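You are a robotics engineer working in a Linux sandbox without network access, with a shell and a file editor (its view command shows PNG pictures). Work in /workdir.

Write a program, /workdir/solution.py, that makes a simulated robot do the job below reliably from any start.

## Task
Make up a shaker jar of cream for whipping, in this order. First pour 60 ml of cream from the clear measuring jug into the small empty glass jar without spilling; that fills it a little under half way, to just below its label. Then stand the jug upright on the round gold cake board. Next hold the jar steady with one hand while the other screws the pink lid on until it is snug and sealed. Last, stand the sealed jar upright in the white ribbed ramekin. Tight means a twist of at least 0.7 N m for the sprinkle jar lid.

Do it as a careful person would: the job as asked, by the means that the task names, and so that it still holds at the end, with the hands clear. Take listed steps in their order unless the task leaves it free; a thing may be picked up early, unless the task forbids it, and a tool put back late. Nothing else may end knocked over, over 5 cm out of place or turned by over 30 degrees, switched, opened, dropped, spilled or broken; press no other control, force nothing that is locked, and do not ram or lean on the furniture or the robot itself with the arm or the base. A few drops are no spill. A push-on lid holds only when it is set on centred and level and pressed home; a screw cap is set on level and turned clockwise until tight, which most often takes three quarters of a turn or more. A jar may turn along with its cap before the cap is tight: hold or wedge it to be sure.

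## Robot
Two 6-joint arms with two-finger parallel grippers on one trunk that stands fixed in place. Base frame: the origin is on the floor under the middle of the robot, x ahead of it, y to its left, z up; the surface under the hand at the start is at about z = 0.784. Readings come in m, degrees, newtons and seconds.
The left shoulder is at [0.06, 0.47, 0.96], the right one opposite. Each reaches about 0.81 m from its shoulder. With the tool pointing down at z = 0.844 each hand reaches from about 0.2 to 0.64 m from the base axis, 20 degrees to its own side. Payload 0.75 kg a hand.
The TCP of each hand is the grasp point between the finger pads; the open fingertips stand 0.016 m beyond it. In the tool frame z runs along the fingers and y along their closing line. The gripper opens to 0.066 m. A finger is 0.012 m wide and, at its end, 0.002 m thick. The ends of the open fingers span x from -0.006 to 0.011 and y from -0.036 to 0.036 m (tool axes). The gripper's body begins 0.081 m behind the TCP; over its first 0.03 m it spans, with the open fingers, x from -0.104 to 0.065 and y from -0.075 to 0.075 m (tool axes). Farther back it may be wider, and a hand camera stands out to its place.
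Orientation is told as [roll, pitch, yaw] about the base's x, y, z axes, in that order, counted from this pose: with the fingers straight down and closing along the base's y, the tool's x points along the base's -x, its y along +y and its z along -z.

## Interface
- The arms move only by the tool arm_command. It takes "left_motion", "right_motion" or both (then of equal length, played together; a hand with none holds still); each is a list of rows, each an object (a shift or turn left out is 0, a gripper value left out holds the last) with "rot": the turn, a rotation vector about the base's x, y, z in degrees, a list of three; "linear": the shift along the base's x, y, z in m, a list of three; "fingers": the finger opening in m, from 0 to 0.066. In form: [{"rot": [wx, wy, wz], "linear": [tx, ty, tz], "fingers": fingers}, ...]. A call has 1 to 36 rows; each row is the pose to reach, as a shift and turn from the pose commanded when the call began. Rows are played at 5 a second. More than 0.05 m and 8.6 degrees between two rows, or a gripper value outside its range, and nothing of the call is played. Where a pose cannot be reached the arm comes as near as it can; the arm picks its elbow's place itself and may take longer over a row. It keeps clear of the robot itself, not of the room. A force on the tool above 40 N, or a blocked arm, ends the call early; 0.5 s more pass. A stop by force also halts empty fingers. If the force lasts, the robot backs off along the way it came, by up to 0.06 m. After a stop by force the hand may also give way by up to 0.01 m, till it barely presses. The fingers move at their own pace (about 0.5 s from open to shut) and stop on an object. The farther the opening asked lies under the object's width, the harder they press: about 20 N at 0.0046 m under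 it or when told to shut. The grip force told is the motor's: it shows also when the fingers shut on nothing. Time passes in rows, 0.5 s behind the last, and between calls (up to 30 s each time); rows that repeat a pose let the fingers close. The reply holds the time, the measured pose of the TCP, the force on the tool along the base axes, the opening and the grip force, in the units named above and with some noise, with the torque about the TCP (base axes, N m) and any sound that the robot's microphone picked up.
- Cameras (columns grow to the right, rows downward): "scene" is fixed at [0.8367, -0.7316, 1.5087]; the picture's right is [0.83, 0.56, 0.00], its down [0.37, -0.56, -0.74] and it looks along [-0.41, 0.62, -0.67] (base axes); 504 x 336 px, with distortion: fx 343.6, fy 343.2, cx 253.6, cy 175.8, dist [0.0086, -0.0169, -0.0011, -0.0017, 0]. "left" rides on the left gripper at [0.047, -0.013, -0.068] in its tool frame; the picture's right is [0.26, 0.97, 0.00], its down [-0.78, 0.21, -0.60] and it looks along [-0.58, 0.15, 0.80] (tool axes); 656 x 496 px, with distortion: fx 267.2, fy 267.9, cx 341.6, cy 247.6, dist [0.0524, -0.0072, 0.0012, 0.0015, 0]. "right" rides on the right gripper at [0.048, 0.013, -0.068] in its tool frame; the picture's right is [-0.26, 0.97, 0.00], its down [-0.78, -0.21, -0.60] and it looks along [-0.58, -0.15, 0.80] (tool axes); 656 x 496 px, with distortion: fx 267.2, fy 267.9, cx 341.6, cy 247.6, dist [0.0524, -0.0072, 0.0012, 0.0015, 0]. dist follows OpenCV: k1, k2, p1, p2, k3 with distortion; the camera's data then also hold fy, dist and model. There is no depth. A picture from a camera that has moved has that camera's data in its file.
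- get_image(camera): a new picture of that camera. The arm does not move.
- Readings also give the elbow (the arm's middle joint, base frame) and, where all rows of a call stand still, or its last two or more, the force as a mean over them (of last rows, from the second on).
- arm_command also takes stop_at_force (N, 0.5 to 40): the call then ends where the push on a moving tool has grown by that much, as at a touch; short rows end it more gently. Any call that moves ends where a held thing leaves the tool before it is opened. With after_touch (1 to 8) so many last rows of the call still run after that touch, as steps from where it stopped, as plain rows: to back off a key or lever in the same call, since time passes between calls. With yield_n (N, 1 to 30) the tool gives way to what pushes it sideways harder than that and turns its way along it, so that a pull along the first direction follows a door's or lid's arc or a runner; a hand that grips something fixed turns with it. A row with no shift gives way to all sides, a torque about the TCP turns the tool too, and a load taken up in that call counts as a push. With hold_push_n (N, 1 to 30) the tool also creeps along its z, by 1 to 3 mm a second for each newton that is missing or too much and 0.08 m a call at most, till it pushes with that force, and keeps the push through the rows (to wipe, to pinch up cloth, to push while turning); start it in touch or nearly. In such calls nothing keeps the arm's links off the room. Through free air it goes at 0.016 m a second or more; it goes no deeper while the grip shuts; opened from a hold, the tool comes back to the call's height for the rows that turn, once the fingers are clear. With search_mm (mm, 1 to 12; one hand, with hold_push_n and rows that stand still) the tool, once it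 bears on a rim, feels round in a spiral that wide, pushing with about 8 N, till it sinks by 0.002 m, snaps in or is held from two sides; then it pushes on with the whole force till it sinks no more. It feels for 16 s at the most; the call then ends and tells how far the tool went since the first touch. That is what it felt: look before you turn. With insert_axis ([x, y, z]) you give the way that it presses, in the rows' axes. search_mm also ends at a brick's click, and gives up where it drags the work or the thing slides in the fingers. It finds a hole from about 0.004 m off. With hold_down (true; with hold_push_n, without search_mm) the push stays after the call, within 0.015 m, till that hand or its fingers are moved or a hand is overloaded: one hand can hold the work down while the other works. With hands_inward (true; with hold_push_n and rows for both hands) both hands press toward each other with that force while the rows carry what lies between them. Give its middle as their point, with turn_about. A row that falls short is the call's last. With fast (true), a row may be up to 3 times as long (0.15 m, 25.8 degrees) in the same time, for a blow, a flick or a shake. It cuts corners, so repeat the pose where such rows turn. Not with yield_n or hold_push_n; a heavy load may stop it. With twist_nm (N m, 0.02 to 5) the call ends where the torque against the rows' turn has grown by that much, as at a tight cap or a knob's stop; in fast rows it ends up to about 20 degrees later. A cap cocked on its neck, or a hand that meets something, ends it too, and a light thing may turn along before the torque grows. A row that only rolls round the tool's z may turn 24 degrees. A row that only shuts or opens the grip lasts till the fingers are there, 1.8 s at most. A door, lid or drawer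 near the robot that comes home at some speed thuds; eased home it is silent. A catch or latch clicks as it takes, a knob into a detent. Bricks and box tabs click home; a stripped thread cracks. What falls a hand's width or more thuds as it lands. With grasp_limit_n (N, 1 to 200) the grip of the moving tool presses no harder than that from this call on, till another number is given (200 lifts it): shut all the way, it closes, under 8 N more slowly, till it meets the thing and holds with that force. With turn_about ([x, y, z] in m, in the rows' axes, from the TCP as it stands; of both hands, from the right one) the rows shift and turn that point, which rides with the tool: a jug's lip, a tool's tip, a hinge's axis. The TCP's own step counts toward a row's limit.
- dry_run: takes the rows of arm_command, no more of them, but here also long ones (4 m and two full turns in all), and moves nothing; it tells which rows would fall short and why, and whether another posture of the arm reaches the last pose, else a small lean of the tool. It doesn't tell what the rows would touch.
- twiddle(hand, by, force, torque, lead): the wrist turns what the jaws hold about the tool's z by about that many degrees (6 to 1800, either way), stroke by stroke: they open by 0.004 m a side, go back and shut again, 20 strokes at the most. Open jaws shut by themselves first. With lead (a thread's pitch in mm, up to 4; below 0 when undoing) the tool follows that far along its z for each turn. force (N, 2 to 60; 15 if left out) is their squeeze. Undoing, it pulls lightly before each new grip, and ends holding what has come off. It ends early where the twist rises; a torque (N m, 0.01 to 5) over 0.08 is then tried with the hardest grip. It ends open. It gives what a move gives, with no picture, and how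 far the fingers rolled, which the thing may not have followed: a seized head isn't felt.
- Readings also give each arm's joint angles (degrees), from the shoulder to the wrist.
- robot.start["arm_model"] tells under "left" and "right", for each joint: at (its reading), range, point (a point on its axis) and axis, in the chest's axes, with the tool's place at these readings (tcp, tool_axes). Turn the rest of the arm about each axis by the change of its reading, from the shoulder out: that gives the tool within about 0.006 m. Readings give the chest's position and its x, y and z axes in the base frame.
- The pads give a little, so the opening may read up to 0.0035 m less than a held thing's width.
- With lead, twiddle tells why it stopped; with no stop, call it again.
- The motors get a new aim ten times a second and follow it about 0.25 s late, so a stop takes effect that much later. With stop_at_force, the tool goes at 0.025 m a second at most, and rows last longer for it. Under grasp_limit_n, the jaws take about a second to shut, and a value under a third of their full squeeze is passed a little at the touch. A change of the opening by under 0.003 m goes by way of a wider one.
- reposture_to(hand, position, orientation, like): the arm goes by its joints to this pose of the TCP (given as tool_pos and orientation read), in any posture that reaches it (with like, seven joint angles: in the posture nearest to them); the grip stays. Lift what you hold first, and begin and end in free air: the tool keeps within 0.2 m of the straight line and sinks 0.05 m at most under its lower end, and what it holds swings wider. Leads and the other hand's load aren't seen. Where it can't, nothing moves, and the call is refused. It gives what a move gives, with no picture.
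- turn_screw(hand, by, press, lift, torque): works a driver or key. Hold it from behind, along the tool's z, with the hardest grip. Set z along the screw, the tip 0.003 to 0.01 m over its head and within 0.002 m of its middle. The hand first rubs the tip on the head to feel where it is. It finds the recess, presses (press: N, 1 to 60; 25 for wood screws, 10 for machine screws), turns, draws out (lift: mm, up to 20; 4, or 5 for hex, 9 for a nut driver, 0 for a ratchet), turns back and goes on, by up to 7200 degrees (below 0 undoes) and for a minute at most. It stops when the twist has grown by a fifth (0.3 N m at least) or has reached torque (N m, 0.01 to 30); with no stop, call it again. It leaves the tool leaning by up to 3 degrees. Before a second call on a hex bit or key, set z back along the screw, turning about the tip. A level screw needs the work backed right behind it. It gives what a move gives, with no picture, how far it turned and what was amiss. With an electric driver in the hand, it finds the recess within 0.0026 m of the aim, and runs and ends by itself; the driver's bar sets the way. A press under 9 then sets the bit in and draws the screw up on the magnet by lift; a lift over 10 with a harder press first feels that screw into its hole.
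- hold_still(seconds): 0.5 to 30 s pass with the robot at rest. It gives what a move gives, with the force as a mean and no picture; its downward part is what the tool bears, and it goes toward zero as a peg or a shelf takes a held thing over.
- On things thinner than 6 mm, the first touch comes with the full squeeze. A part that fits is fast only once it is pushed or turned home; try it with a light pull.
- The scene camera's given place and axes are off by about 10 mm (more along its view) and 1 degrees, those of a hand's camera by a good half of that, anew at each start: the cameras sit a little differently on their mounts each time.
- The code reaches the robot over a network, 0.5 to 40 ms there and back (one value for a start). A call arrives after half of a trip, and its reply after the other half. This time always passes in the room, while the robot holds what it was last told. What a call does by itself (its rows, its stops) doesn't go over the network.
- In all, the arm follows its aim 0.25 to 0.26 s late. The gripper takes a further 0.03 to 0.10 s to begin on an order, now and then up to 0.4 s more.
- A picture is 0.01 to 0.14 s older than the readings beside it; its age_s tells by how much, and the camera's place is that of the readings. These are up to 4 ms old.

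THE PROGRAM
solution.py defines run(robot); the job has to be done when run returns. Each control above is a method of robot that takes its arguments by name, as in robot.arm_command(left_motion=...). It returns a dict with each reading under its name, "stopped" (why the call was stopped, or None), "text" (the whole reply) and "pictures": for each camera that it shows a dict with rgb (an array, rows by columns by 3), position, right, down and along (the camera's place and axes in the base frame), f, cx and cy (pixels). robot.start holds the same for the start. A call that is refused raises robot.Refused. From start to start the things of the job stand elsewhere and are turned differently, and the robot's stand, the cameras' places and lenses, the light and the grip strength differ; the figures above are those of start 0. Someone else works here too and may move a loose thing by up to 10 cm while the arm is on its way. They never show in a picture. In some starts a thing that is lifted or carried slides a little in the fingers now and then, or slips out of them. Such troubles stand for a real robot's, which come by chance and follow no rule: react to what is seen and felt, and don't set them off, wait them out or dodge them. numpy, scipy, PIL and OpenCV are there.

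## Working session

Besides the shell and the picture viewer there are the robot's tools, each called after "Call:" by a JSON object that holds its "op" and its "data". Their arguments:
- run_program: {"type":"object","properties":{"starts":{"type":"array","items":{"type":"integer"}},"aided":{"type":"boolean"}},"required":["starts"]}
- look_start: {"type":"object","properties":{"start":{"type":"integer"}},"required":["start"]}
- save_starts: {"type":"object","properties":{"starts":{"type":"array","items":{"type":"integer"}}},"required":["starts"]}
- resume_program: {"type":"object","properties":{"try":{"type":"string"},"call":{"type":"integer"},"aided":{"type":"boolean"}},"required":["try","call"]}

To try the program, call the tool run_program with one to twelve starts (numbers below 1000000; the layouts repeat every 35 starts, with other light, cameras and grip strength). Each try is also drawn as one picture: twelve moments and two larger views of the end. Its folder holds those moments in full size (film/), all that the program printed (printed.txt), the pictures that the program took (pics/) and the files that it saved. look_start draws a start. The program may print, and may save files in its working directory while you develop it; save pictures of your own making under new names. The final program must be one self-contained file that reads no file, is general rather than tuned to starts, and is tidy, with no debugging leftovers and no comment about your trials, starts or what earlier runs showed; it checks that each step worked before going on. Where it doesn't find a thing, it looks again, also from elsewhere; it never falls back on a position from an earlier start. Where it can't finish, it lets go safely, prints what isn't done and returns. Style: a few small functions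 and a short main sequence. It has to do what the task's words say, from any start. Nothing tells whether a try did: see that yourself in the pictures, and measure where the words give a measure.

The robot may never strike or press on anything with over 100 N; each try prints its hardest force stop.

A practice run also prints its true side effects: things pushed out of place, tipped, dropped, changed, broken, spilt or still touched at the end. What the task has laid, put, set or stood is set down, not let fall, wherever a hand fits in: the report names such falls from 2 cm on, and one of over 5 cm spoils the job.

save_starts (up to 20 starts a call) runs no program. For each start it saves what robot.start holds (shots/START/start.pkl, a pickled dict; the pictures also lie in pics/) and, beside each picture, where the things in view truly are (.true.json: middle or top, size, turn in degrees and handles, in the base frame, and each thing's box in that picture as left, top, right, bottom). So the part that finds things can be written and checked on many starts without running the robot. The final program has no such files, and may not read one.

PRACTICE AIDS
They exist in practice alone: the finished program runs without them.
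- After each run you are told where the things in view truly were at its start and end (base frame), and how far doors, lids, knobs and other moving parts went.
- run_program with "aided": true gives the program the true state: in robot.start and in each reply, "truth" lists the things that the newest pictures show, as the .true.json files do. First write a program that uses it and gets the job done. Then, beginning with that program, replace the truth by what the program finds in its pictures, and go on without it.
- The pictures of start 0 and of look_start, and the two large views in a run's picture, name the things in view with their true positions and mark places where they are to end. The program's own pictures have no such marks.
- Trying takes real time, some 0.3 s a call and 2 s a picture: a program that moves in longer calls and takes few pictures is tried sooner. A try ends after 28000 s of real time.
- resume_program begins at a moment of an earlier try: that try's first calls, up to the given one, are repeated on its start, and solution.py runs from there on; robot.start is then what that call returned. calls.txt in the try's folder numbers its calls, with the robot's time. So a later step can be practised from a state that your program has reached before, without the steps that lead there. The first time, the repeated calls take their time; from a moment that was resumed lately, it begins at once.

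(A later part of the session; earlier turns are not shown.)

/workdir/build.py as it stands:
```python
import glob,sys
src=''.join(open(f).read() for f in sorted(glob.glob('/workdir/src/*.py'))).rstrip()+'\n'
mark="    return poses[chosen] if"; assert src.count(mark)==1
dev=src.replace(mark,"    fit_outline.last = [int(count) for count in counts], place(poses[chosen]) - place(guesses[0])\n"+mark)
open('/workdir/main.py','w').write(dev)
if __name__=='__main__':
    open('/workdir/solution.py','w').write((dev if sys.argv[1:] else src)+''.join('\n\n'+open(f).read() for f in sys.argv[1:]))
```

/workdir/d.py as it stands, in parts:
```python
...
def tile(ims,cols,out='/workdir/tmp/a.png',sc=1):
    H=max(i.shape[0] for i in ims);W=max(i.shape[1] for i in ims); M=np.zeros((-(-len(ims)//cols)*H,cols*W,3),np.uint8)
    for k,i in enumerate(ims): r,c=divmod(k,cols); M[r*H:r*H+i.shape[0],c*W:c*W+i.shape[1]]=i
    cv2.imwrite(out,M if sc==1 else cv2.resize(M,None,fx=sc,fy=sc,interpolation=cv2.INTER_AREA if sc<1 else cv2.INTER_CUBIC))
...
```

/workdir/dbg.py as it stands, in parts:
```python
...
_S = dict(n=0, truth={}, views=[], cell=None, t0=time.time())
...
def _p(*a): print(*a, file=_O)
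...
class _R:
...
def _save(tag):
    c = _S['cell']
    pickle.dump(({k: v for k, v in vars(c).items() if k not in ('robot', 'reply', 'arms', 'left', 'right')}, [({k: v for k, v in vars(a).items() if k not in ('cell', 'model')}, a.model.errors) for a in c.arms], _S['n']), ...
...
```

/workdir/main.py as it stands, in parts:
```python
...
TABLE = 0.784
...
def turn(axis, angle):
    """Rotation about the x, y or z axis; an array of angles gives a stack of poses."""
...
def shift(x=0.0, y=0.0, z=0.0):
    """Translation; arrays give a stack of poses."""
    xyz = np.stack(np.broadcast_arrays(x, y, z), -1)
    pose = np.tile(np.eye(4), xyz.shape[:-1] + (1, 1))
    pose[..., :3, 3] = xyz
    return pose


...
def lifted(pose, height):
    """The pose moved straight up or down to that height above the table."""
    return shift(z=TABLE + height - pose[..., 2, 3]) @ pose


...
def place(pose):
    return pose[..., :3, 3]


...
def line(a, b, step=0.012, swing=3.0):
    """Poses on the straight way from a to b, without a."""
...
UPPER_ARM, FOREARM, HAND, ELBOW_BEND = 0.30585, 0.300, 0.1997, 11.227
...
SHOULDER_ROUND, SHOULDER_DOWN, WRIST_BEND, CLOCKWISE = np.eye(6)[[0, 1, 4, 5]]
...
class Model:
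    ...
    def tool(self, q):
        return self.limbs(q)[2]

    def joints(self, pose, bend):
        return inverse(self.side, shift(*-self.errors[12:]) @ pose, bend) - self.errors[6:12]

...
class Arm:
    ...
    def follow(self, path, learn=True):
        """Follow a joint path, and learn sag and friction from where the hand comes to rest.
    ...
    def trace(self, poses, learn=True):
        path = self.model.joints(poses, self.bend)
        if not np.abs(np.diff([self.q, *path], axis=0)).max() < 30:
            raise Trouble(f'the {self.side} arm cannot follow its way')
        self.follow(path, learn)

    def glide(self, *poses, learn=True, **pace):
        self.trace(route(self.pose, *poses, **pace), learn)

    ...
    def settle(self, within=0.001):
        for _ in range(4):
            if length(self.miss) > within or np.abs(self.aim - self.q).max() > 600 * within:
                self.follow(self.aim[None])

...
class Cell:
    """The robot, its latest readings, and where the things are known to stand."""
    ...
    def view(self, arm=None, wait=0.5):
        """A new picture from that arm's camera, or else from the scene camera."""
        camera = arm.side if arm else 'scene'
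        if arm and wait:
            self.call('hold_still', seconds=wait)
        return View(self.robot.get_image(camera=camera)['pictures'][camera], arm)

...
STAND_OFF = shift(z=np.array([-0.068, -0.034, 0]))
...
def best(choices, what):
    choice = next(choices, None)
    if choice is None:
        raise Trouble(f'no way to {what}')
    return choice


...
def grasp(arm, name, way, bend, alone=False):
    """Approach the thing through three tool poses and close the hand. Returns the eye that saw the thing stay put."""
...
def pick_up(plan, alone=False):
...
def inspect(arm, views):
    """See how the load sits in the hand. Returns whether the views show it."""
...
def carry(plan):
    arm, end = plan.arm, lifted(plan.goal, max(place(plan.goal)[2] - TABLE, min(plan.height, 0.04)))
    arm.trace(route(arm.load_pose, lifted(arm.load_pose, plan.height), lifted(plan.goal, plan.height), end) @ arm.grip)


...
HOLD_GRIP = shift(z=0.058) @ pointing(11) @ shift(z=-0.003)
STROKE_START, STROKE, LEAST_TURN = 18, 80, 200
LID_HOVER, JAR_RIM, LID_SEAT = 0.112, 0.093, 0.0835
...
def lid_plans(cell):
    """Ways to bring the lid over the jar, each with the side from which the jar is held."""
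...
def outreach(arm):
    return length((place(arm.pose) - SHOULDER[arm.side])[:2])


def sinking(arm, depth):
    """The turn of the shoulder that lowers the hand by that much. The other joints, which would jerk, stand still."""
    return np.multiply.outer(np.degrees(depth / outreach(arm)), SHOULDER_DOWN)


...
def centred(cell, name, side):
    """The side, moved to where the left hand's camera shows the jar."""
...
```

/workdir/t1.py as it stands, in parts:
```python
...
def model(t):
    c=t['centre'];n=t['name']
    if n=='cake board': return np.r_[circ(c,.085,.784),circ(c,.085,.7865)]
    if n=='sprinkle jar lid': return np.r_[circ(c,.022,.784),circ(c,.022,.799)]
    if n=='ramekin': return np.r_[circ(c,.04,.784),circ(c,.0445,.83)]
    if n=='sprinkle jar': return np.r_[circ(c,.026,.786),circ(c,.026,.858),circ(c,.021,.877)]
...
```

```bash
cd /workdir; ls runs/038_start115/*.pkl; tail -22 runs/038_start115/o.txt | cut -c1-200
```

```text
runs/038_start115/state_529_mid.pkl
511 679.0 l set_lid_on>lower_lid rows 16 p [297.7 -13.6 112.7] q6 -156 gap 42.4 24N tz -0.01 ~lid(297.9,-12.2,99.9 y92.6 t0.7) lid(296,-10,99 y-61 t3)  
512 680.5 l regrip>set_fingers rows 2 p [297.7 -13.5 111.6] q6 -156 gap 60.4 0N tz -0.01  lid(296,-12,94 y-60 t29)  
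513 682.1 l regrip>glide rows 5 p [297.8  -8.2 101.1] q6 -156 gap 60.4 0N tz -0.03    
514 683.2 l regrip>set_fingers rows 2 p [297.7  -8.2 101.2] q6 -156 gap 42.8 24N tz 0.00  lid(296,-11,95 y-56 t29)  
   X regrip rel 0 [-1. -5. 49.] 29 0
515 685.7 l twist rows 10 p [296.3  -7.9 100.8] q6 -77 gap 42.8 24N tz 0.05  jar(299,-6,46 y81 t0) lid(290,-7,95 y-136 t29)  
516 687.2 l regrip>set_fingers rows 2 p [296.2  -7.9 100.7] q6 -77 gap 59.7 0N tz 0.03  jar(298,-6,46 y81 t0) lid(283,-8,91 y-121 t51)  
517 691.1 l regrip>glide rows 17 p [296.5  -8.2  99.3] q6 -157 gap 59.8 0N tz -0.04  lid(288,-15,92 y-85 t47)  
518 692.5 l regrip>settle rows 4 p [297.6  -8.8 101.8] q6 -156 gap 59.8 1N tz 0.04  lid(289,-14,93 y-85 t43)  
519 693.8 l regrip>settle rows 4 p [297.7  -8.3 101.4] q6 -156 gap 59.7 0N tz -0.03  lid(289,-14,94 y-85 t44)  
520 699.5 l regrip>set_fingers rows 2 p [295.2 -10.  103.3] q6 -157 gap 44.1 24N tz 0.09  jar(299,-7,47 y81 t2) lid(294,-12,95 y-79 t34)  
   X regrip rel 23 [-5. -5. 48.] 34 2
521 700.4 l twist rows 10 p [294.5 -11.1 103.2] q6 -154 gap 44.5 24N tz -0.27  jar(297,-9,47 y78 t2) lid(293,-12,96 y-80 t31) stopped in row 3 (left hand): the torque grew by the amount asked; the com
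522 702.0 l regrip>set_fingers rows 2 p [294.8 -10.8 103.5] q6 -154 gap 60.3 0N tz 0.03  jar(298,-9,47 y78 t1) lid(292,-11,95 y-78 t28)  
523 703.3 l regrip>glide rows 4 p [298.2  -7.3  97.3] q6 -158 gap 60.3 0N tz 0.04  jar(298,-9,46 y78 t1)  
524 704.6 l regrip>settle rows 4 p [297.4  -7.4  97.6] q6 -157 gap 60.3 0N tz 0.00  lid(293,-11,95 y-78 t28)  
525 705.9 l regrip>settle rows 4 p [298.3  -8.5 100.6] q6 -157 gap 60.3 0N tz -0.07    
526 707.5 l regrip>set_fingers rows 2 p [296.7  -9.5 101. ] q6 -157 gap 43.7 25N tz -0.07  jar(299,-10,46 y77 t1) lid(296,-12,95 y-79 t27)  
   X regrip rel 19 [-3. -2. 49.] 27 1
527 708.5 l twist rows 10 p [296.7  -9.6 101. ] q6 -151 gap 43.7 24N tz -0.26  jar(299,-11,46 y75 t1) lid(295,-12,95 y-85 t25) stopped in row 3 (left hand): the torque grew by the amount asked; the co
528 709.5  view  lid(295,-12,95 y-83 t25)  
529 None l view    
```

```bash
cd /workdir && grep -v "come_down\|travel" runs/038_start115/o.txt | cut -c1-200 | sed -n '8,52p'; echo; grep "set_lid_on>lower_lid\|set_lid_on>centred\|set_lid_on>view" -A1 runs/037_start115/o.txt | cut -c1-200
```

```text
468 619.0 r set_lid_on>grasp>glide rows 6 p [288.7 -44.   64.7] q6 9 gap 66.0 0N tz -0.06    
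469 None l set_lid_on>grasp>view    
   FIT jar [90, 90] [-0.2  0.2 -0. ] ~jar(298.6,-8.6,46.5 y0.0 t0.0)
470 621.4 r set_lid_on>grasp>glide rows 9 p [298.3 -12.2  58.2] q6 9 gap 66.0 0N tz 0.09    
471 622.5 r set_lid_on>grasp>set_fingers rows 2 p [298.6 -12.2  58.3] q6 9 gap 50.3 24N tz 0.14  jar(297,-6,46 y81 t0)  
473 None l set_lid_on>centred>view    
   FIT jar [90, 90] [0.6 0.6 0. ] ~jar(297.6,-8.3,46.5 y0.0 t0.0)
   PLAN lid left +1 ['LID0'] [390.8  17.6]->[298.8  -8.7] turn 33 h112 r16
474 624.5 l set_lid_on>pick_up>grasp>set_fingers rows 2 p [315.4  54.7 174. ] q6 55 gap 66.0 0N tz -0.02    
   FIT lid [92, 92] [1.  0.7 0.1] ~lid(391.8,18.3,7.6 y-0.0 t0.0)
   FIT lid [91, 92] [0.6 1.5 0.1] ~lid(391.4,19.0,7.6 y-0.0 t0.0)
   FIT lid [89, 88] [0.8 1.2 0.2] ~lid(391.6,18.8,7.7 y0.0 t0.0)
   FIT lid [84, 83] [0.8 1.1 0.2] ~lid(391.6,18.7,7.7 y-0.0 t0.0)
   FIT lid [75, 75] [0.6 1.  0.6] ~lid(391.3,18.6,8.1 y0.0 t0.0)
   FIT lid [87, 89] [0.8 0.8 1.2] ~lid(391.5,18.4,8.7 y-0.0 t0.0)
489 640.5 l set_lid_on>pick_up>grasp>glide rows 6 p [390.2  18.6  48.2] q6 -114 gap 66.0 0N tz 0.02    
490 641.8 l set_lid_on>pick_up>grasp>settle rows 4 p [391.1  17.3  50.7] q6 -114 gap 66.0 0N tz 0.04    
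491 None l set_lid_on>pick_up>grasp>view    
   FIT lid [92, 92] [0.5 0.6 0.8] ~lid(391.2,18.2,8.3 y0.0 t0.0)
492 644.2 l set_lid_on>pick_up>grasp>glide rows 9 p [391.1  17.   20.8] q6 -114 gap 66.0 0N tz -0.05    
493 645.3 l set_lid_on>pick_up>grasp>set_fingers rows 2 p [391.7  16.3  21.1] q6 -114 gap 42.4 24N tz 0.00  lid(390,20,7 y-94 t0)  
494 647.2 l set_lid_on>pick_up>glide rows 7 p [391.1  17.2  38.6] q6 -114 gap 42.4 24N tz 0.02 ~lid(391.1,17.2,28.1 y60.0 t0.1) lid(390,21,25 y-94 t0)  
495 648.5 l set_lid_on>pick_up>settle rows 4 p [389.9  18.6  32.3] q6 -114 gap 42.4 24N tz -0.01 ~lid(389.9,18.7,21.8 y60.0 t0.7) lid(388,23,19 y-94 t1)  
496 649.9 l set_lid_on>pick_up>settle rows 4 p [390.2  18.   31.4] q6 -114 gap 42.4 24N tz -0.05 ~lid(390.1,18.0,20.9 y60.0 t0.3) lid(389,22,18 y-94 t0)  
497 651.2 l set_lid_on>pick_up>settle rows 4 p [390.6  17.8  34.1] q6 -114 gap 42.4 24N tz 0.03 ~lid(390.6,17.8,23.6 y60.0 t0.0) lid(389,22,20 y-94 t0)  
499 None l set_lid_on>pick_up>views_of>view    
   FIT lid [58, 58, 59, 58] [ 0.8  1.2 -2.2] ~lid(391.2,19.0,21.3 y60.0 t0.5)
   PLAN lid left +1 ['LID0'] [390.8  17.6]->[298.8  -8.7] turn 33 h112 r16
500 657.6 l set_lid_on>carry rows 24 p [299.5  -9.6 132.3] q6 -156 gap 42.4 24N tz -0.02 ~lid(299.6,-8.4,119.6 y92.7 t0.1) lid(298,-7,119 y-61 t0)  
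502 None l set_lid_on>view    
   FIT lid [63, 63, 33, 62] [ 0.1  0.4 -0.1] ~lid(299.6,-8.0,119.6 y92.7 t0.2)
503 660.5 l set_lid_on>lower_lid>glide rows 6 p [297.5 -10.3 124.1] q6 -156 gap 42.4 24N tz -0.01 ~lid(297.7,-9.0,111.3 y92.9 t1.3) lid(296,-8,111 y-61 t2)  
504 661.8 l set_lid_on>lower_lid>settle rows 4 p [298.5 -10.2 123.7] q6 -156 gap 42.4 24N tz -0.03 ~lid(298.7,-8.8,111.0 y92.9 t0.9) jar(297,-5,47 y81 t0) lid(297,-7,110 y-61 t1)  
505 663.1 l set_lid_on>lower_lid>settle rows 4 p [297.8 -11.5 122.5] q6 -156 gap 42.4 24N tz -0.04 ~lid(298.0,-10.2,109.7 y93.1 t1.1) lid(297,-9,109 y-61 t2)  
506 664.4 l set_lid_on>lower_lid>settle rows 4 p [297.4 -10.3 120.5] q6 -157 gap 42.4 24N tz -0.01 ~lid(297.5,-8.8,107.8 y93.1 t0.7) lid(296,-7,107 y-61 t1)  
507 665.7 l set_lid_on>lower_lid>settle rows 4 p [298.3 -11.8 121.6] q6 -156 gap 42.4 24N tz -0.04 ~lid(298.5,-10.5,108.8 y92.9 t1.2) lid(297,-9,108 y-61 t2)  
508 667.9 l set_lid_on>lower_lid rows 8 p [297.7 -10.9 113.2] q6 -156 gap 42.4 24N tz 0.00 ~lid(297.8,-9.4,100.4 y92.9 t0.1) jar(297,-5,46 y81 t0) lid(296,-8,100 y-61 t1)  
509 671.6 l set_lid_on>lower_lid rows 16 p [297.6 -11.1 113.2] q6 -156 gap 42.4 24N tz -0.03 ~lid(297.7,-9.6,100.4 y92.9 t0.1) jar(297,-6,46 y81 t0)  
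510 675.3 l set_lid_on>lower_lid rows 16 p [297.8 -12.5 113.3] q6 -156 gap 42.4 24N tz -0.02 ~lid(297.9,-11.0,100.6 y92.8 t0.4) lid(296,-9,100 y-61 t1)  
511 679.0 l set_lid_on>lower_lid rows 16 p [297.7 -13.6 112.7] q6 -156 gap 42.4 24N tz -0.01 ~lid(297.9,-12.2,99.9 y92.6 t0.7) lid(296,-10,99 y-61 t3)  
512 680.5 l regrip>set_fingers rows 2 p [297.7 -13.5 111.6] q6 -156 gap 60.4 0N tz -0.01  lid(296,-12,94 y-60 t29)  
513 682.1 l regrip>glide rows 5 p [297.8  -8.2 101.1] q6 -156 gap 60.4 0N tz -0.03    
514 683.2 l regrip>set_fingers rows 2 p [297.7  -8.2 101.2] q6 -156 gap 42.8 24N tz 0.00  lid(296,-11,95 y-56 t29)  
   X regrip rel 0 [-1. -5. 49.] 29 0
515 685.7 l twist rows 10 p [296.3  -7.9 100.8] q6 -77 gap 42.8 24N tz 0.05  jar(299,-6,46 y81 t0) lid(290,-7,95 y-136 t29)  

472 624.0  screw_lid>set_lid_on>centred>view  jar(295,-5,47 y82 t1)  
473 None l screw_lid>set_lid_on>centred>view    
   FIT jar [90, 90] [-0.4 -0.9  0. ] ~jar(295.0,-8.2,46.5 y0.0 t0.0)
--
499 656.9  screw_lid>set_lid_on>view  lid(298,-7,118 y-61 t1)  
500 None l screw_lid>set_lid_on>view    
   FIT lid [41, 38, 28, 60] [0.  0.5 0. ] ~lid(298.9,-8.2,119.0 y93.0 t0.2)
501 658.8 l screw_lid>set_lid_on>lower_lid>glide rows 6 p [295.2 -12.5 119.5] q6 -157 gap 42.4 24N tz 0.06 ~lid(295.2,-9.9,109.2 y93.0 t1.2) lid(294,-8,109 y-61 t2)  
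502 660.1 l screw_lid>set_lid_on>lower_lid>settle rows 4 p [294.4 -11.2 119.5] q6 -157 gap 42.4 24N tz -0.02 ~lid(294.3,-8.5,109.3 y93.0 t0.7) lid(293,-7,109 y-61 t1)  
503 661.4 l screw_lid>set_lid_on>lower_lid>settle rows 4 p [295.6 -11.8 119.9] q6 -157 gap 42.4 24N tz 0.00 ~lid(295.6,-9.1,109.6 y93.0 t1.0) lid(294,-7,109 y-61 t1)  
504 662.8 l screw_lid>set_lid_on>lower_lid>settle rows 4 p [295.6 -11.8 119.3] q6 -157 gap 42.4 24N tz -0.01 ~lid(295.6,-9.1,109.0 y93.0 t1.0) lid(294,-8,108 y-61 t2)  
505 664.9 l screw_lid>set_lid_on>lower_lid rows 8 p [295.5 -11.6 111.3] q6 -157 gap 42.4 24N tz -0.04 ~lid(295.5,-8.7,101.1 y93.0 t0.2) jar(295,-6,46 y82 t1) lid(294,-7,100 y-61 t0)  
506 668.6 l screw_lid>set_lid_on>lower_lid rows 16 p [296.4 -12.5 111. ] q6 -157 gap 42.4 24N tz -0.01 ~lid(296.4,-9.7,100.8 y92.9 t0.4) lid(295,-8,100 y-61 t0)  
507 672.3 l screw_lid>set_lid_on>lower_lid rows 16 p [295.9 -11.7 108.6] q6 -157 gap 42.4 24N tz -0.02 ~lid(295.8,-8.8,98.4 y93.0 t0.0) jar(296,-6,47 y82 t2) lid(294,-7,98 y-61 t1)  
508 676.0 l screw_lid>set_lid_on>lower_lid rows 16 p [295.  -11.7 106.4] q6 -157 gap 42.4 24N tz 0.00 ~lid(294.9,-8.8,96.2 y93.0 t0.2) jar(296,-6,47 y82 t3) lid(293,-7,96 y-61 t1)  
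509 677.2 l screw_lid>regrip>set_fingers rows 2 p [294.7 -11.2 106.5] q6 -157 gap 60.4 0N tz -0.02  jar(295,-6,47 y82 t3) lid(294,-7,92 y-61 t3)  
```

```bash
cd /workdir && python - <<'E'
from d import *
F=sorted(glob.glob('runs/038_start115/pics/*.png'),key=lambda f:int(f.split('/')[-1].split('_')[0]))[-11:]
print(F); tile([cv2.imread(f) for f in (F[0],F[-3],F[-2],F[-1])],2)
E
```

```text
['runs/038_start115/pics/522_left.png', 'runs/038_start115/pics/527_left.png', 'runs/038_start115/pics/529_left.png', 'runs/038_start115/pics/531_left.png', 'runs/038_start115/pics/533_left.png', 'runs/038_start115/pics/535_left.png', 'runs/038_start115/pics/537_left.png', 'runs/038_start115/pics/540_left.png', 'runs/038_start115/pics/549_left.png', 'runs/038_start115/pics/552_left.png', 'runs/038_start115/pics/580_left.png']
```

View /workdir/tmp/a.png

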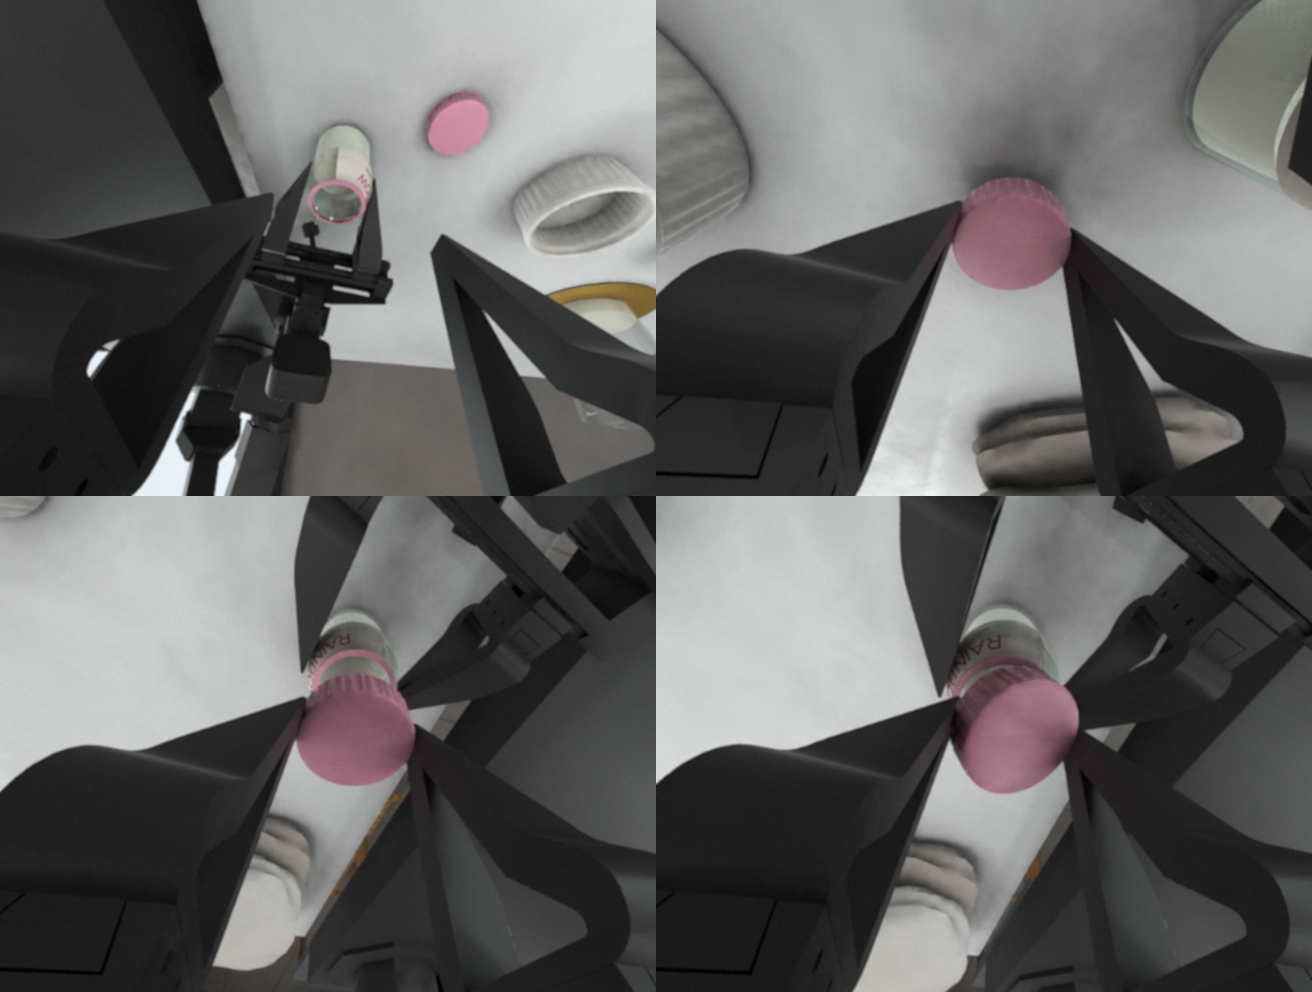

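```bash
cd /workdir && cat > exp.py <<'E'
def _tilt(arm, side, tilt=12, out=0.004):
    mouth = lifted(side, JAR_RIM) @ turn('z', STROKE_START)
    way = mouth @ shift(np.array([out, out, -0.003, 0]), 0, np.array([0.009, -0.004, -0.008, -0.011])) @ turn('y', [tilt, tilt, tilt, 0]) @ arm.grip
    arm.glide(way[0], step=0.004)
    arm.settle(0.001)
    for w in way[1:]:
        arm.trace(line(arm.model.tool(arm.aim), w, 0.002, 2), learn=False)
def _spin(arm, side):
    on_rim = arm.model.joints(lifted(side, JAR_RIM) @ turn('z', STROKE_START) @ arm.grip, arm.bend)
    arm.glide(arm.model.tool(on_rim - sinking(arm, 0.008)), step=0.004)
    arm.settle(0.001)
    above, phase = arm.q, np.linspace(0, 2 * np.pi, 25)
    arm.follow(above + sinking(arm, np.linspace(0.003, 0.0185, 5)), learn=False)
    for radius in (0.002, 0.004):
        if place(arm.load_pose)[2] - TABLE > JAR_RIM - 0.004:
            rub = np.outer(np.cos(phase) / outreach(arm), SHOULDER_ROUND) + np.outer(np.sin(phase) / HAND, WRIST_BEND)
            arm.follow(above + sinking(arm, 0.0155) + arm.friction * SHOULDER_DOWN + np.degrees(radius * rub) + np.outer(14 * (1 - np.cos(2 * phase)), CLOCKWISE), learn=False)
def _state():
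    t = _S['truth']; return (np.subtract(t['lid'][:3], t['jar'][:3]) * 1000).round(), t['lid'][4], t['jar'][4]
def run(robot):
    cell = Cell(_R(robot))
    plan, side = best(lid_plans(cell), 'put the lid on')
    arm, holder = cell.arms
    grasp(holder, 'jar', side @ HOLD_GRIP @ STAND_OFF, -1)
    side = cell.side = centred(cell, 'jar', side)
    pick_up(plan, alone=True)
    carry(plan)
    inspect(arm, [cell.view(arm)])
    _save('mid'); print(_S['n'])
    for off in ((0, 0), (0, .003), (.003, 0), (0, -.003), (-.003, 0), (0, .005), (0, -.005)):
        for f in (_tilt, _spin):
            _p('TRIAL', f.__name__, off)
            try: f(arm, side @ shift(*off))
            except Trouble as t: _p(t)
            _p('RESULT', f.__name__, off, *_state())
            arm.follow(arm.q - sinking(arm, np.linspace(.004, .024, 6)), learn=False)
            arm.glide(lifted(side, LID_HOVER) @ turn('z', STROKE_START) @ arm.grip)
            inspect(arm, [cell.view(arm)])
    pickle.dump(_S['views'], open('views.pkl', 'wb'))
E
python build.py dbg.py exp.py
```

```text
(no output)
```

Call:
{"op": "resume_program", "data": {"try": "037_start115", "call": 446, "aided": true}}

```text
start 115: the program ran to its end; ended at 924 s after 197 calls; force stops 0; side effects: bead jar is still touched; bead jar/cap is still touched; picture: runs/039_start115/film.png
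truly, at the start (base frame, m): measuring jug middle [0.295, -0.352, 0.856], turned 80.0 degrees; sprinkle jar middle [0.421, -0.123, 0.83], turned 82.0 degrees; cake board middle [0.679, -0.28, 0.785], turned -23.0 degrees; ramekin middle [0.517, -0.051, 0.807], turned -94.0 degrees; bundled apron middle [0.368, 0.352, 0.844], turned -82.0 degrees; bundled apron middle [0.37, 0.365, 0.806], turned -90.0 degrees; sprinkle jar lid middle [0.4, -0.011, 0.791], turned -90.0 degrees
truly, at the end (base frame, m): measuring jug middle [0.681, -0.293, 0.859], turned -74.0 degrees; sprinkle jar middle [0.294, -0.015, 0.83], turned 96.0 degrees; cake board middle [0.679, -0.28, 0.785], turned -23.0 degrees; ramekin middle [0.517, -0.051, 0.807], turned -94.0 degrees; sprinkle jar lid middle [0.295, -0.006, 0.903], turned -64.0 degrees; bundled apron middle [0.368, 0.352, 0.844], turned -82.0 degrees; bundled apron middle [0.37, 0.365, 0.806], turned -90.0 degrees; candle cup middle [0.68, -0.111, 0.806], turned -90.0 degrees
499
```

```bash
cd /workdir; grep RESULT runs/039*/o.txt; grep "l _*rows\|l  rows\|TRIAL" runs/039*/o.txt | cut -c1-190 | head -60
```

```text
RESULT _tilt (0, 0) [ 0. -1. 46.] 1 1
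RESULT _spin (0, 0) [ 0. -1. 46.] 1 1
RESULT _tilt (0, 0.003) [-1.  0. 45.] 1 1
RESULT _spin (0, 0.003) [ 0.  2. 46.] 2 2
RESULT _tilt (0.003, 0) [ 0.  2. 52.] 3 2
RESULT _spin (0.003, 0) [ 0.  3. 46.] 4 4
RESULT _tilt (0, -0.003) [ 2.  3. 54.] 4 0
RESULT _spin (0, -0.003) [ 1.  3. 49.] 1 3
RESULT _tilt (-0.003, 0) [ 0.  2. 53.] 3 0
RESULT _spin (-0.003, 0) [ 1.  2. 50.] 1 1
RESULT _tilt (0, 0.005) [-1.  6. 54.] 2 1
RESULT _spin (0, 0.005) [-3.  4. 54.] 1 1
RESULT _tilt (0, -0.005) [ 5.  5. 55.] 1 1
RESULT _spin (0, -0.005) [ 6.  7. 54.] 0 1
TRIAL _tilt (0, 0)
503 663.0 l  rows 10 p [295.2  -4.1 104.1] q6 -152 gap 41.8 24N tz 0.00 ~lid(295.2,-4.0,96.5 y93.1 t12.4) jar(295,-5,47 y81 t2) lid(294,-3,96 y-60 t13)  
504 665.1 l  rows 8 p [297.1  -7.4 102.4] q6 -152 gap 41.8 24N tz 0.02 ~lid(297.0,-7.3,94.8 y93.4 t11.8) jar(297,-6,46 y81 t1) lid(296,-6,95 y-60 t11)  
505 667.7 l  rows 10 p [297.3  -9.8  99.6] q6 -157 gap 41.8 24N tz -0.04 ~lid(297.3,-8.2,92.1 y93.3 t0.6) jar(296,-6,46 y81 t1) lid(296,-7,92 y-61 t1)  
506 670.0 l  rows 9 p [298.3 -13.2 125.6] q6 -157 gap 41.8 24N tz 0.00 ~lid(298.4,-11.9,118.1 y93.3 t3.5) jar(296,-6,47 y82 t2) lid(297,-11,118 y-61 t3)  
TRIAL _spin (0, 0)
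515 682.0 l  rows 8 p [296.   -9.1 100.7] q6 -156 gap 41.8 24N tz 0.02 ~lid(295.8,-7.8,93.8 y93.1 t0.7) jar(295,-5,47 y82 t1) lid(295,-6,93 y-61 t1)  
516 684.3 l  rows 9 p [297.1 -11.2 124.3] q6 -156 gap 41.8 24N tz -0.01 ~lid(297.0,-10.1,117.4 y93.1 t1.8) jar(295,-6,47 y82 t1) lid(296,-9,116 y-61 t2)  
TRIAL _tilt (0, 0.003)
523 694.0 l  rows 10 p [293.6  -2.7 108.5] q6 -151 gap 41.8 24N tz 0.04 ~lid(293.7,-2.9,101.1 y93.1 t12.4) jar(296,-6,46 y82 t1) lid(292,-1,101 y-60 t13)  
524 696.2 l  rows 8 p [296.4  -8.7 109. ] q6 -151 gap 41.8 24N tz 0.09 ~lid(296.6,-9.0,101.6 y93.3 t12.8) jar(297,-8,47 y79 t3) lid(295,-8,101 y-60 t13)  
525 698.5 l  rows 9 p [293.9 -10.4  99.9] q6 -156 gap 41.8 24N tz -0.02 ~lid(293.9,-9.1,92.7 y93.2 t0.6) jar(293,-7,47 y79 t1) lid(292,-7,92 y-61 t1)  
526 700.8 l  rows 9 p [294.9 -12.2 120.6] q6 -157 gap 41.8 24N tz 0.00 ~lid(295.1,-11.1,113.3 y93.2 t2.7) jar(293,-7,48 y79 t1) lid(294,-10,113 y-61 t2)  
TRIAL _spin (0, 0.003)
533 709.8 l  rows 8 p [292.6  -8.3 108.1] q6 -156 gap 41.8 24N tz 0.04 ~lid(292.6,-7.0,101.1 y93.0 t0.1) jar(294,-8,46 y79 t0) lid(291,-6,100 y-61 t0)  
534 715.9 l  rows 28 p [292.6 -10.1 107.9] q6 -156 gap 41.8 24N tz -0.08 ~lid(292.6,-8.9,101.0 y93.0 t0.2) lid(291,-7,100 y-61 t0)  
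535 722.0 l  rows 28 p [293.9  -8.1 100.3] q6 -156 gap 41.8 24N tz -0.06 ~lid(293.9,-6.8,93.4 y93.4 t0.4) jar(292,-7,47 y79 t2) lid(292,-5,93 y-60 t2)  
536 724.5 l  rows 9 p [295.1 -10.8 124.2] q6 -157 gap 41.8 23N tz -0.04 ~lid(295.2,-9.9,117.2 y93.5 t2.1) jar(294,-8,47 y79 t2) lid(294,-8,116 y-60 t5)  
TRIAL _tilt (0.003, 0)
545 736.7 l  rows 10 p [295.9   0.  107.1] q6 -150 gap 41.8 24N tz -0.01 ~lid(295.9,-0.4,99.3 y92.9 t12.3) jar(295,-8,47 y79 t2) lid(295,1,99 y-60 t14)  
546 738.9 l  rows 8 p [297.   -7.  105.7] q6 -150 gap 41.8 24N tz 0.02 ~lid(297.0,-7.5,97.9 y92.8 t12.5) jar(296,-9,47 y79 t2) lid(296,-6,98 y-60 t14)  
547 741.4 l  rows 10 p [296.   -9.4 107.3] q6 -156 gap 41.8 24N tz 0.01 ~lid(295.9,-8.3,99.6 y92.9 t1.4) jar(295,-9,47 y79 t2) lid(295,-7,99 y-61 t3)  
548 743.7 l  rows 9 p [296.3 -12.  129.5] q6 -156 gap 41.8 24N tz 0.03 ~lid(296.4,-11.3,121.7 y92.8 t3.7) lid(295,-10,121 y-61 t5)  
TRIAL _spin (0.003, 0)
557 755.5 l  rows 8 p [296.4  -7.8 108. ] q6 -156 gap 41.8 24N tz 0.00 ~lid(296.5,-6.4,100.4 y93.1 t0.2) jar(295,-9,46 y79 t1) lid(295,-5,100 y-61 t1)  
558 761.6 l  rows 28 p [291.2 -10.6 100.6] q6 -154 gap 41.8 24N tz -0.62 ~lid(291.3,-9.2,93.0 y90.3 t0.7) jar(290,-11,47 y98 t4) lid(290,-8,93 y-66 t4)  
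559 763.9 l  rows 9 p [292.8 -12.  121. ] q6 -153 gap 41.8 24N tz -0.01 ~lid(293.0,-10.8,113.3 y90.0 t1.8) jar(292,-12,47 y97 t4) lid(291,-10,113 y-66 t6)  
TRIAL _tilt (0, -0.003)
565 772.3 l  rows 10 p [298.8  -4.1 109.4] q6 -152 gap 41.8 24N tz -0.08 ~lid(299.0,-4.6,101.2 y93.2 t12.6) lid(297,-3,101 y-62 t15)  
566 774.5 l  rows 8 p [299.   -9.5 108.9] q6 -152 gap 41.8 24N tz -0.05 ~lid(299.2,-10.0,100.7 y92.9 t12.6) jar(295,-14,46 y96 t0) lid(298,-8,101 y-63 t15)  
567 776.8 l  rows 9 p [297.9 -13.4 108.2] q6 -157 gap 41.8 24N tz 0.02 ~lid(298.0,-12.3,100.1 y93.1 t1.5) lid(297,-11,100 y-63 t4)  
568 779.1 l  rows 9 p [298.9 -15.5 131.9] q6 -157 gap 41.8 24N tz -0.01 ~lid(299.1,-14.7,123.7 y93.1 t4.0) lid(298,-13,124 y-63 t6)  
TRIAL _spin (0, -0.003)
577 790.9 l  rows 8 p [298.6  -9.8 108.1] q6 -157 gap 41.8 24N tz -0.06 ~lid(298.7,-8.3,101.0 y93.0 t0.1) jar(294,-14,46 y96 t0) lid(297,-7,100 y-63 t1)  
578 797.0 l  rows 28 p [297.3 -10.8 107.6] q6 -156 gap 41.8 24N tz -0.07 ~lid(297.3,-9.3,100.5 y92.6 t0.4) lid(296,-8,100 y-64 t1)  
579 803.1 l  rows 28 p [295.7 -12.7 103.8] q6 -157 gap 41.8 23N tz -0.04 ~lid(295.8,-11.3,96.7 y93.0 t0.3) jar(293,-13,47 y96 t3) lid(294,-10,96 y-63 t1)  
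580 805.4 l  rows 9 p [297.  -14.8 124.6] q6 -157 gap 41.8 24N tz -0.02 ~lid(297.2,-13.6,117.4 y93.0 t2.2) lid(296,-12,117 y-63 t4)  
TRIAL _tilt (-0.003, 0)
586 813.6 l  rows 10 p [295.1  -5.5 106.5] q6 -153 gap 41.8 24N tz -0.02 ~lid(295.3,-6.0,99.2 y93.0 t12.2) jar(294,-14,47 y96 t3) lid(294,-4,99 y-63 t13)  
587 815.7 l  rows 8 p [295.6 -11.6 105. ] q6 -153 gap 41.8 24N tz 0.05 ~lid(295.7,-12.2,97.7 y92.8 t12.4) jar(294,-14,46 y96 t1) lid(294,-11,97 y-63 t13)  
588 818.1 l  rows 9 p [294.6 -14.9 106.8] q6 -157 gap 41.8 24N tz 0.08 ~lid(294.7,-14.0,99.5 y92.9 t1.4) jar(293,-14,46 y96 t0) lid(293,-12,99 y-64 t3)  
589 820.4 l  rows 9 p [295.8 -17.  131.8] q6 -157 gap 41.8 24N tz 0.01 ~lid(296.1,-16.4,124.5 y92.8 t4.3) jar(294,-14,46 y96 t0) lid(295,-15,124 y-64 t5)  
TRIAL _spin (-0.003, 0)
596 829.6 l  rows 8 p [294.8 -12.4 107.7] q6 -157 gap 41.8 25N tz -0.01 ~lid(294.8,-11.1,100.0 y93.1 t0.2) lid(293,-9,100 y-63 t1)  
597 835.7 l  rows 28 p [294.1 -14.  103.7] q6 -157 gap 41.8 24N tz -0.09 ~lid(294.1,-12.7,96.1 y92.9 t0.1) jar(292,-13,46 y96 t1) lid(293,-11,96 y-63 t1)  
598 838.0 l  rows 9 p [295.2 -15.6 128.4] q6 -157 gap 41.8 24N tz -0.01 ~lid(295.4,-14.6,120.7 y93.0 t2.6) jar(293,-13,47 y96 t1) lid(294,-13,121 y-63 t4)  
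TRIAL _tilt (0, 0.005)
605 847.7 l  rows 10 p [290.5  -1.6 107.2] q6 -154 gap 41.8 24N tz 0.01 ~lid(290.5,-1.5,99.6 y93.2 t12.2) jar(293,-14,46 y96 t1) lid(289,0,99 y-63 t13)  
606 849.8 l  rows 8 p [293.9  -7.6 106.5] q6 -154 gap 41.8 24N tz 0.05 ~lid(294.0,-7.5,98.9 y93.3 t12.4) jar(294,-14,46 y96 t1) lid(293,-6,98 y-62 t13)  
607 852.3 l  rows 10 p [292.8 -11.2 107.7] q6 -158 gap 41.8 24N tz 0.08 ~lid(292.7,-9.6,100.3 y93.3 t1.4) jar(293,-14,46 y96 t1) lid(292,-8,100 y-63 t2)  
608 854.8 l  rows 9 p [293.4 -13.1 130.9] q6 -158 gap 41.8 24N tz -0.05 ~lid(293.5,-11.8,123.4 y93.2 t3.9) jar(294,-14,46 y96 t1) lid(292,-11,123 y-63 t5)  
TRIAL _spin (0, 0.005)
617 866.7 l  rows 8 p [291.6  -7.9 108.6] q6 -157 gap 41.8 24N tz -0.02 ~lid(291.6,-6.5,101.4 y92.8 t0.2) lid(290,-5,101 y-63 t1)  
618 872.9 l  rows 28 p [291.3 -12.  108.4] q6 -157 gap 41.8 24N tz -0.01 ~lid(291.3,-10.7,101.2 y92.6 t0.9) lid(290,-9,100 y-64 t1)  
619 879.0 l  rows 28 p [291.1 -12.6 108.6] q6 -157 gap 41.8 24N tz -0.16 ~lid(291.1,-11.4,101.4 y92.5 t1.1) jar(293,-14,46 y96 t1) lid(290,-10,100 y-64 t1)  
620 881.4 l  rows 9 p [291.6 -15.2 131. ] q6 -157 gap 41.8 24N tz -0.02 ~lid(291.6,-14.2,123.7 y92.4 t3.6) lid(291,-13,123 y-64 t4)  
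TRIAL _tilt (0, -0.005)
626 889.9 l  rows 10 p [300.9  -5.6 108.3] q6 -153 gap 41.8 24N tz -0.06 ~lid(301.0,-5.7,100.9 y92.9 t12.5) jar(294,-15,46 y96 t0) lid(299,-4,100 y-63 t13)  
627 892.0 l  rows 8 p [301.1  -9.2 108.8] q6 -153 gap 41.8 24N tz -0.08 ~lid(301.3,-9.3,101.4 y92.6 t12.4) jar(294,-15,46 y96 t1) lid(300,-8,101 y-63 t12)  
628 894.5 l  rows 10 p [300.5 -12.7 108.4] q6 -157 gap 41.8 24N tz 0.02 ~lid(300.6,-11.4,101.1 y92.8 t1.2) lid(299,-10,101 y-63 t1)  
```

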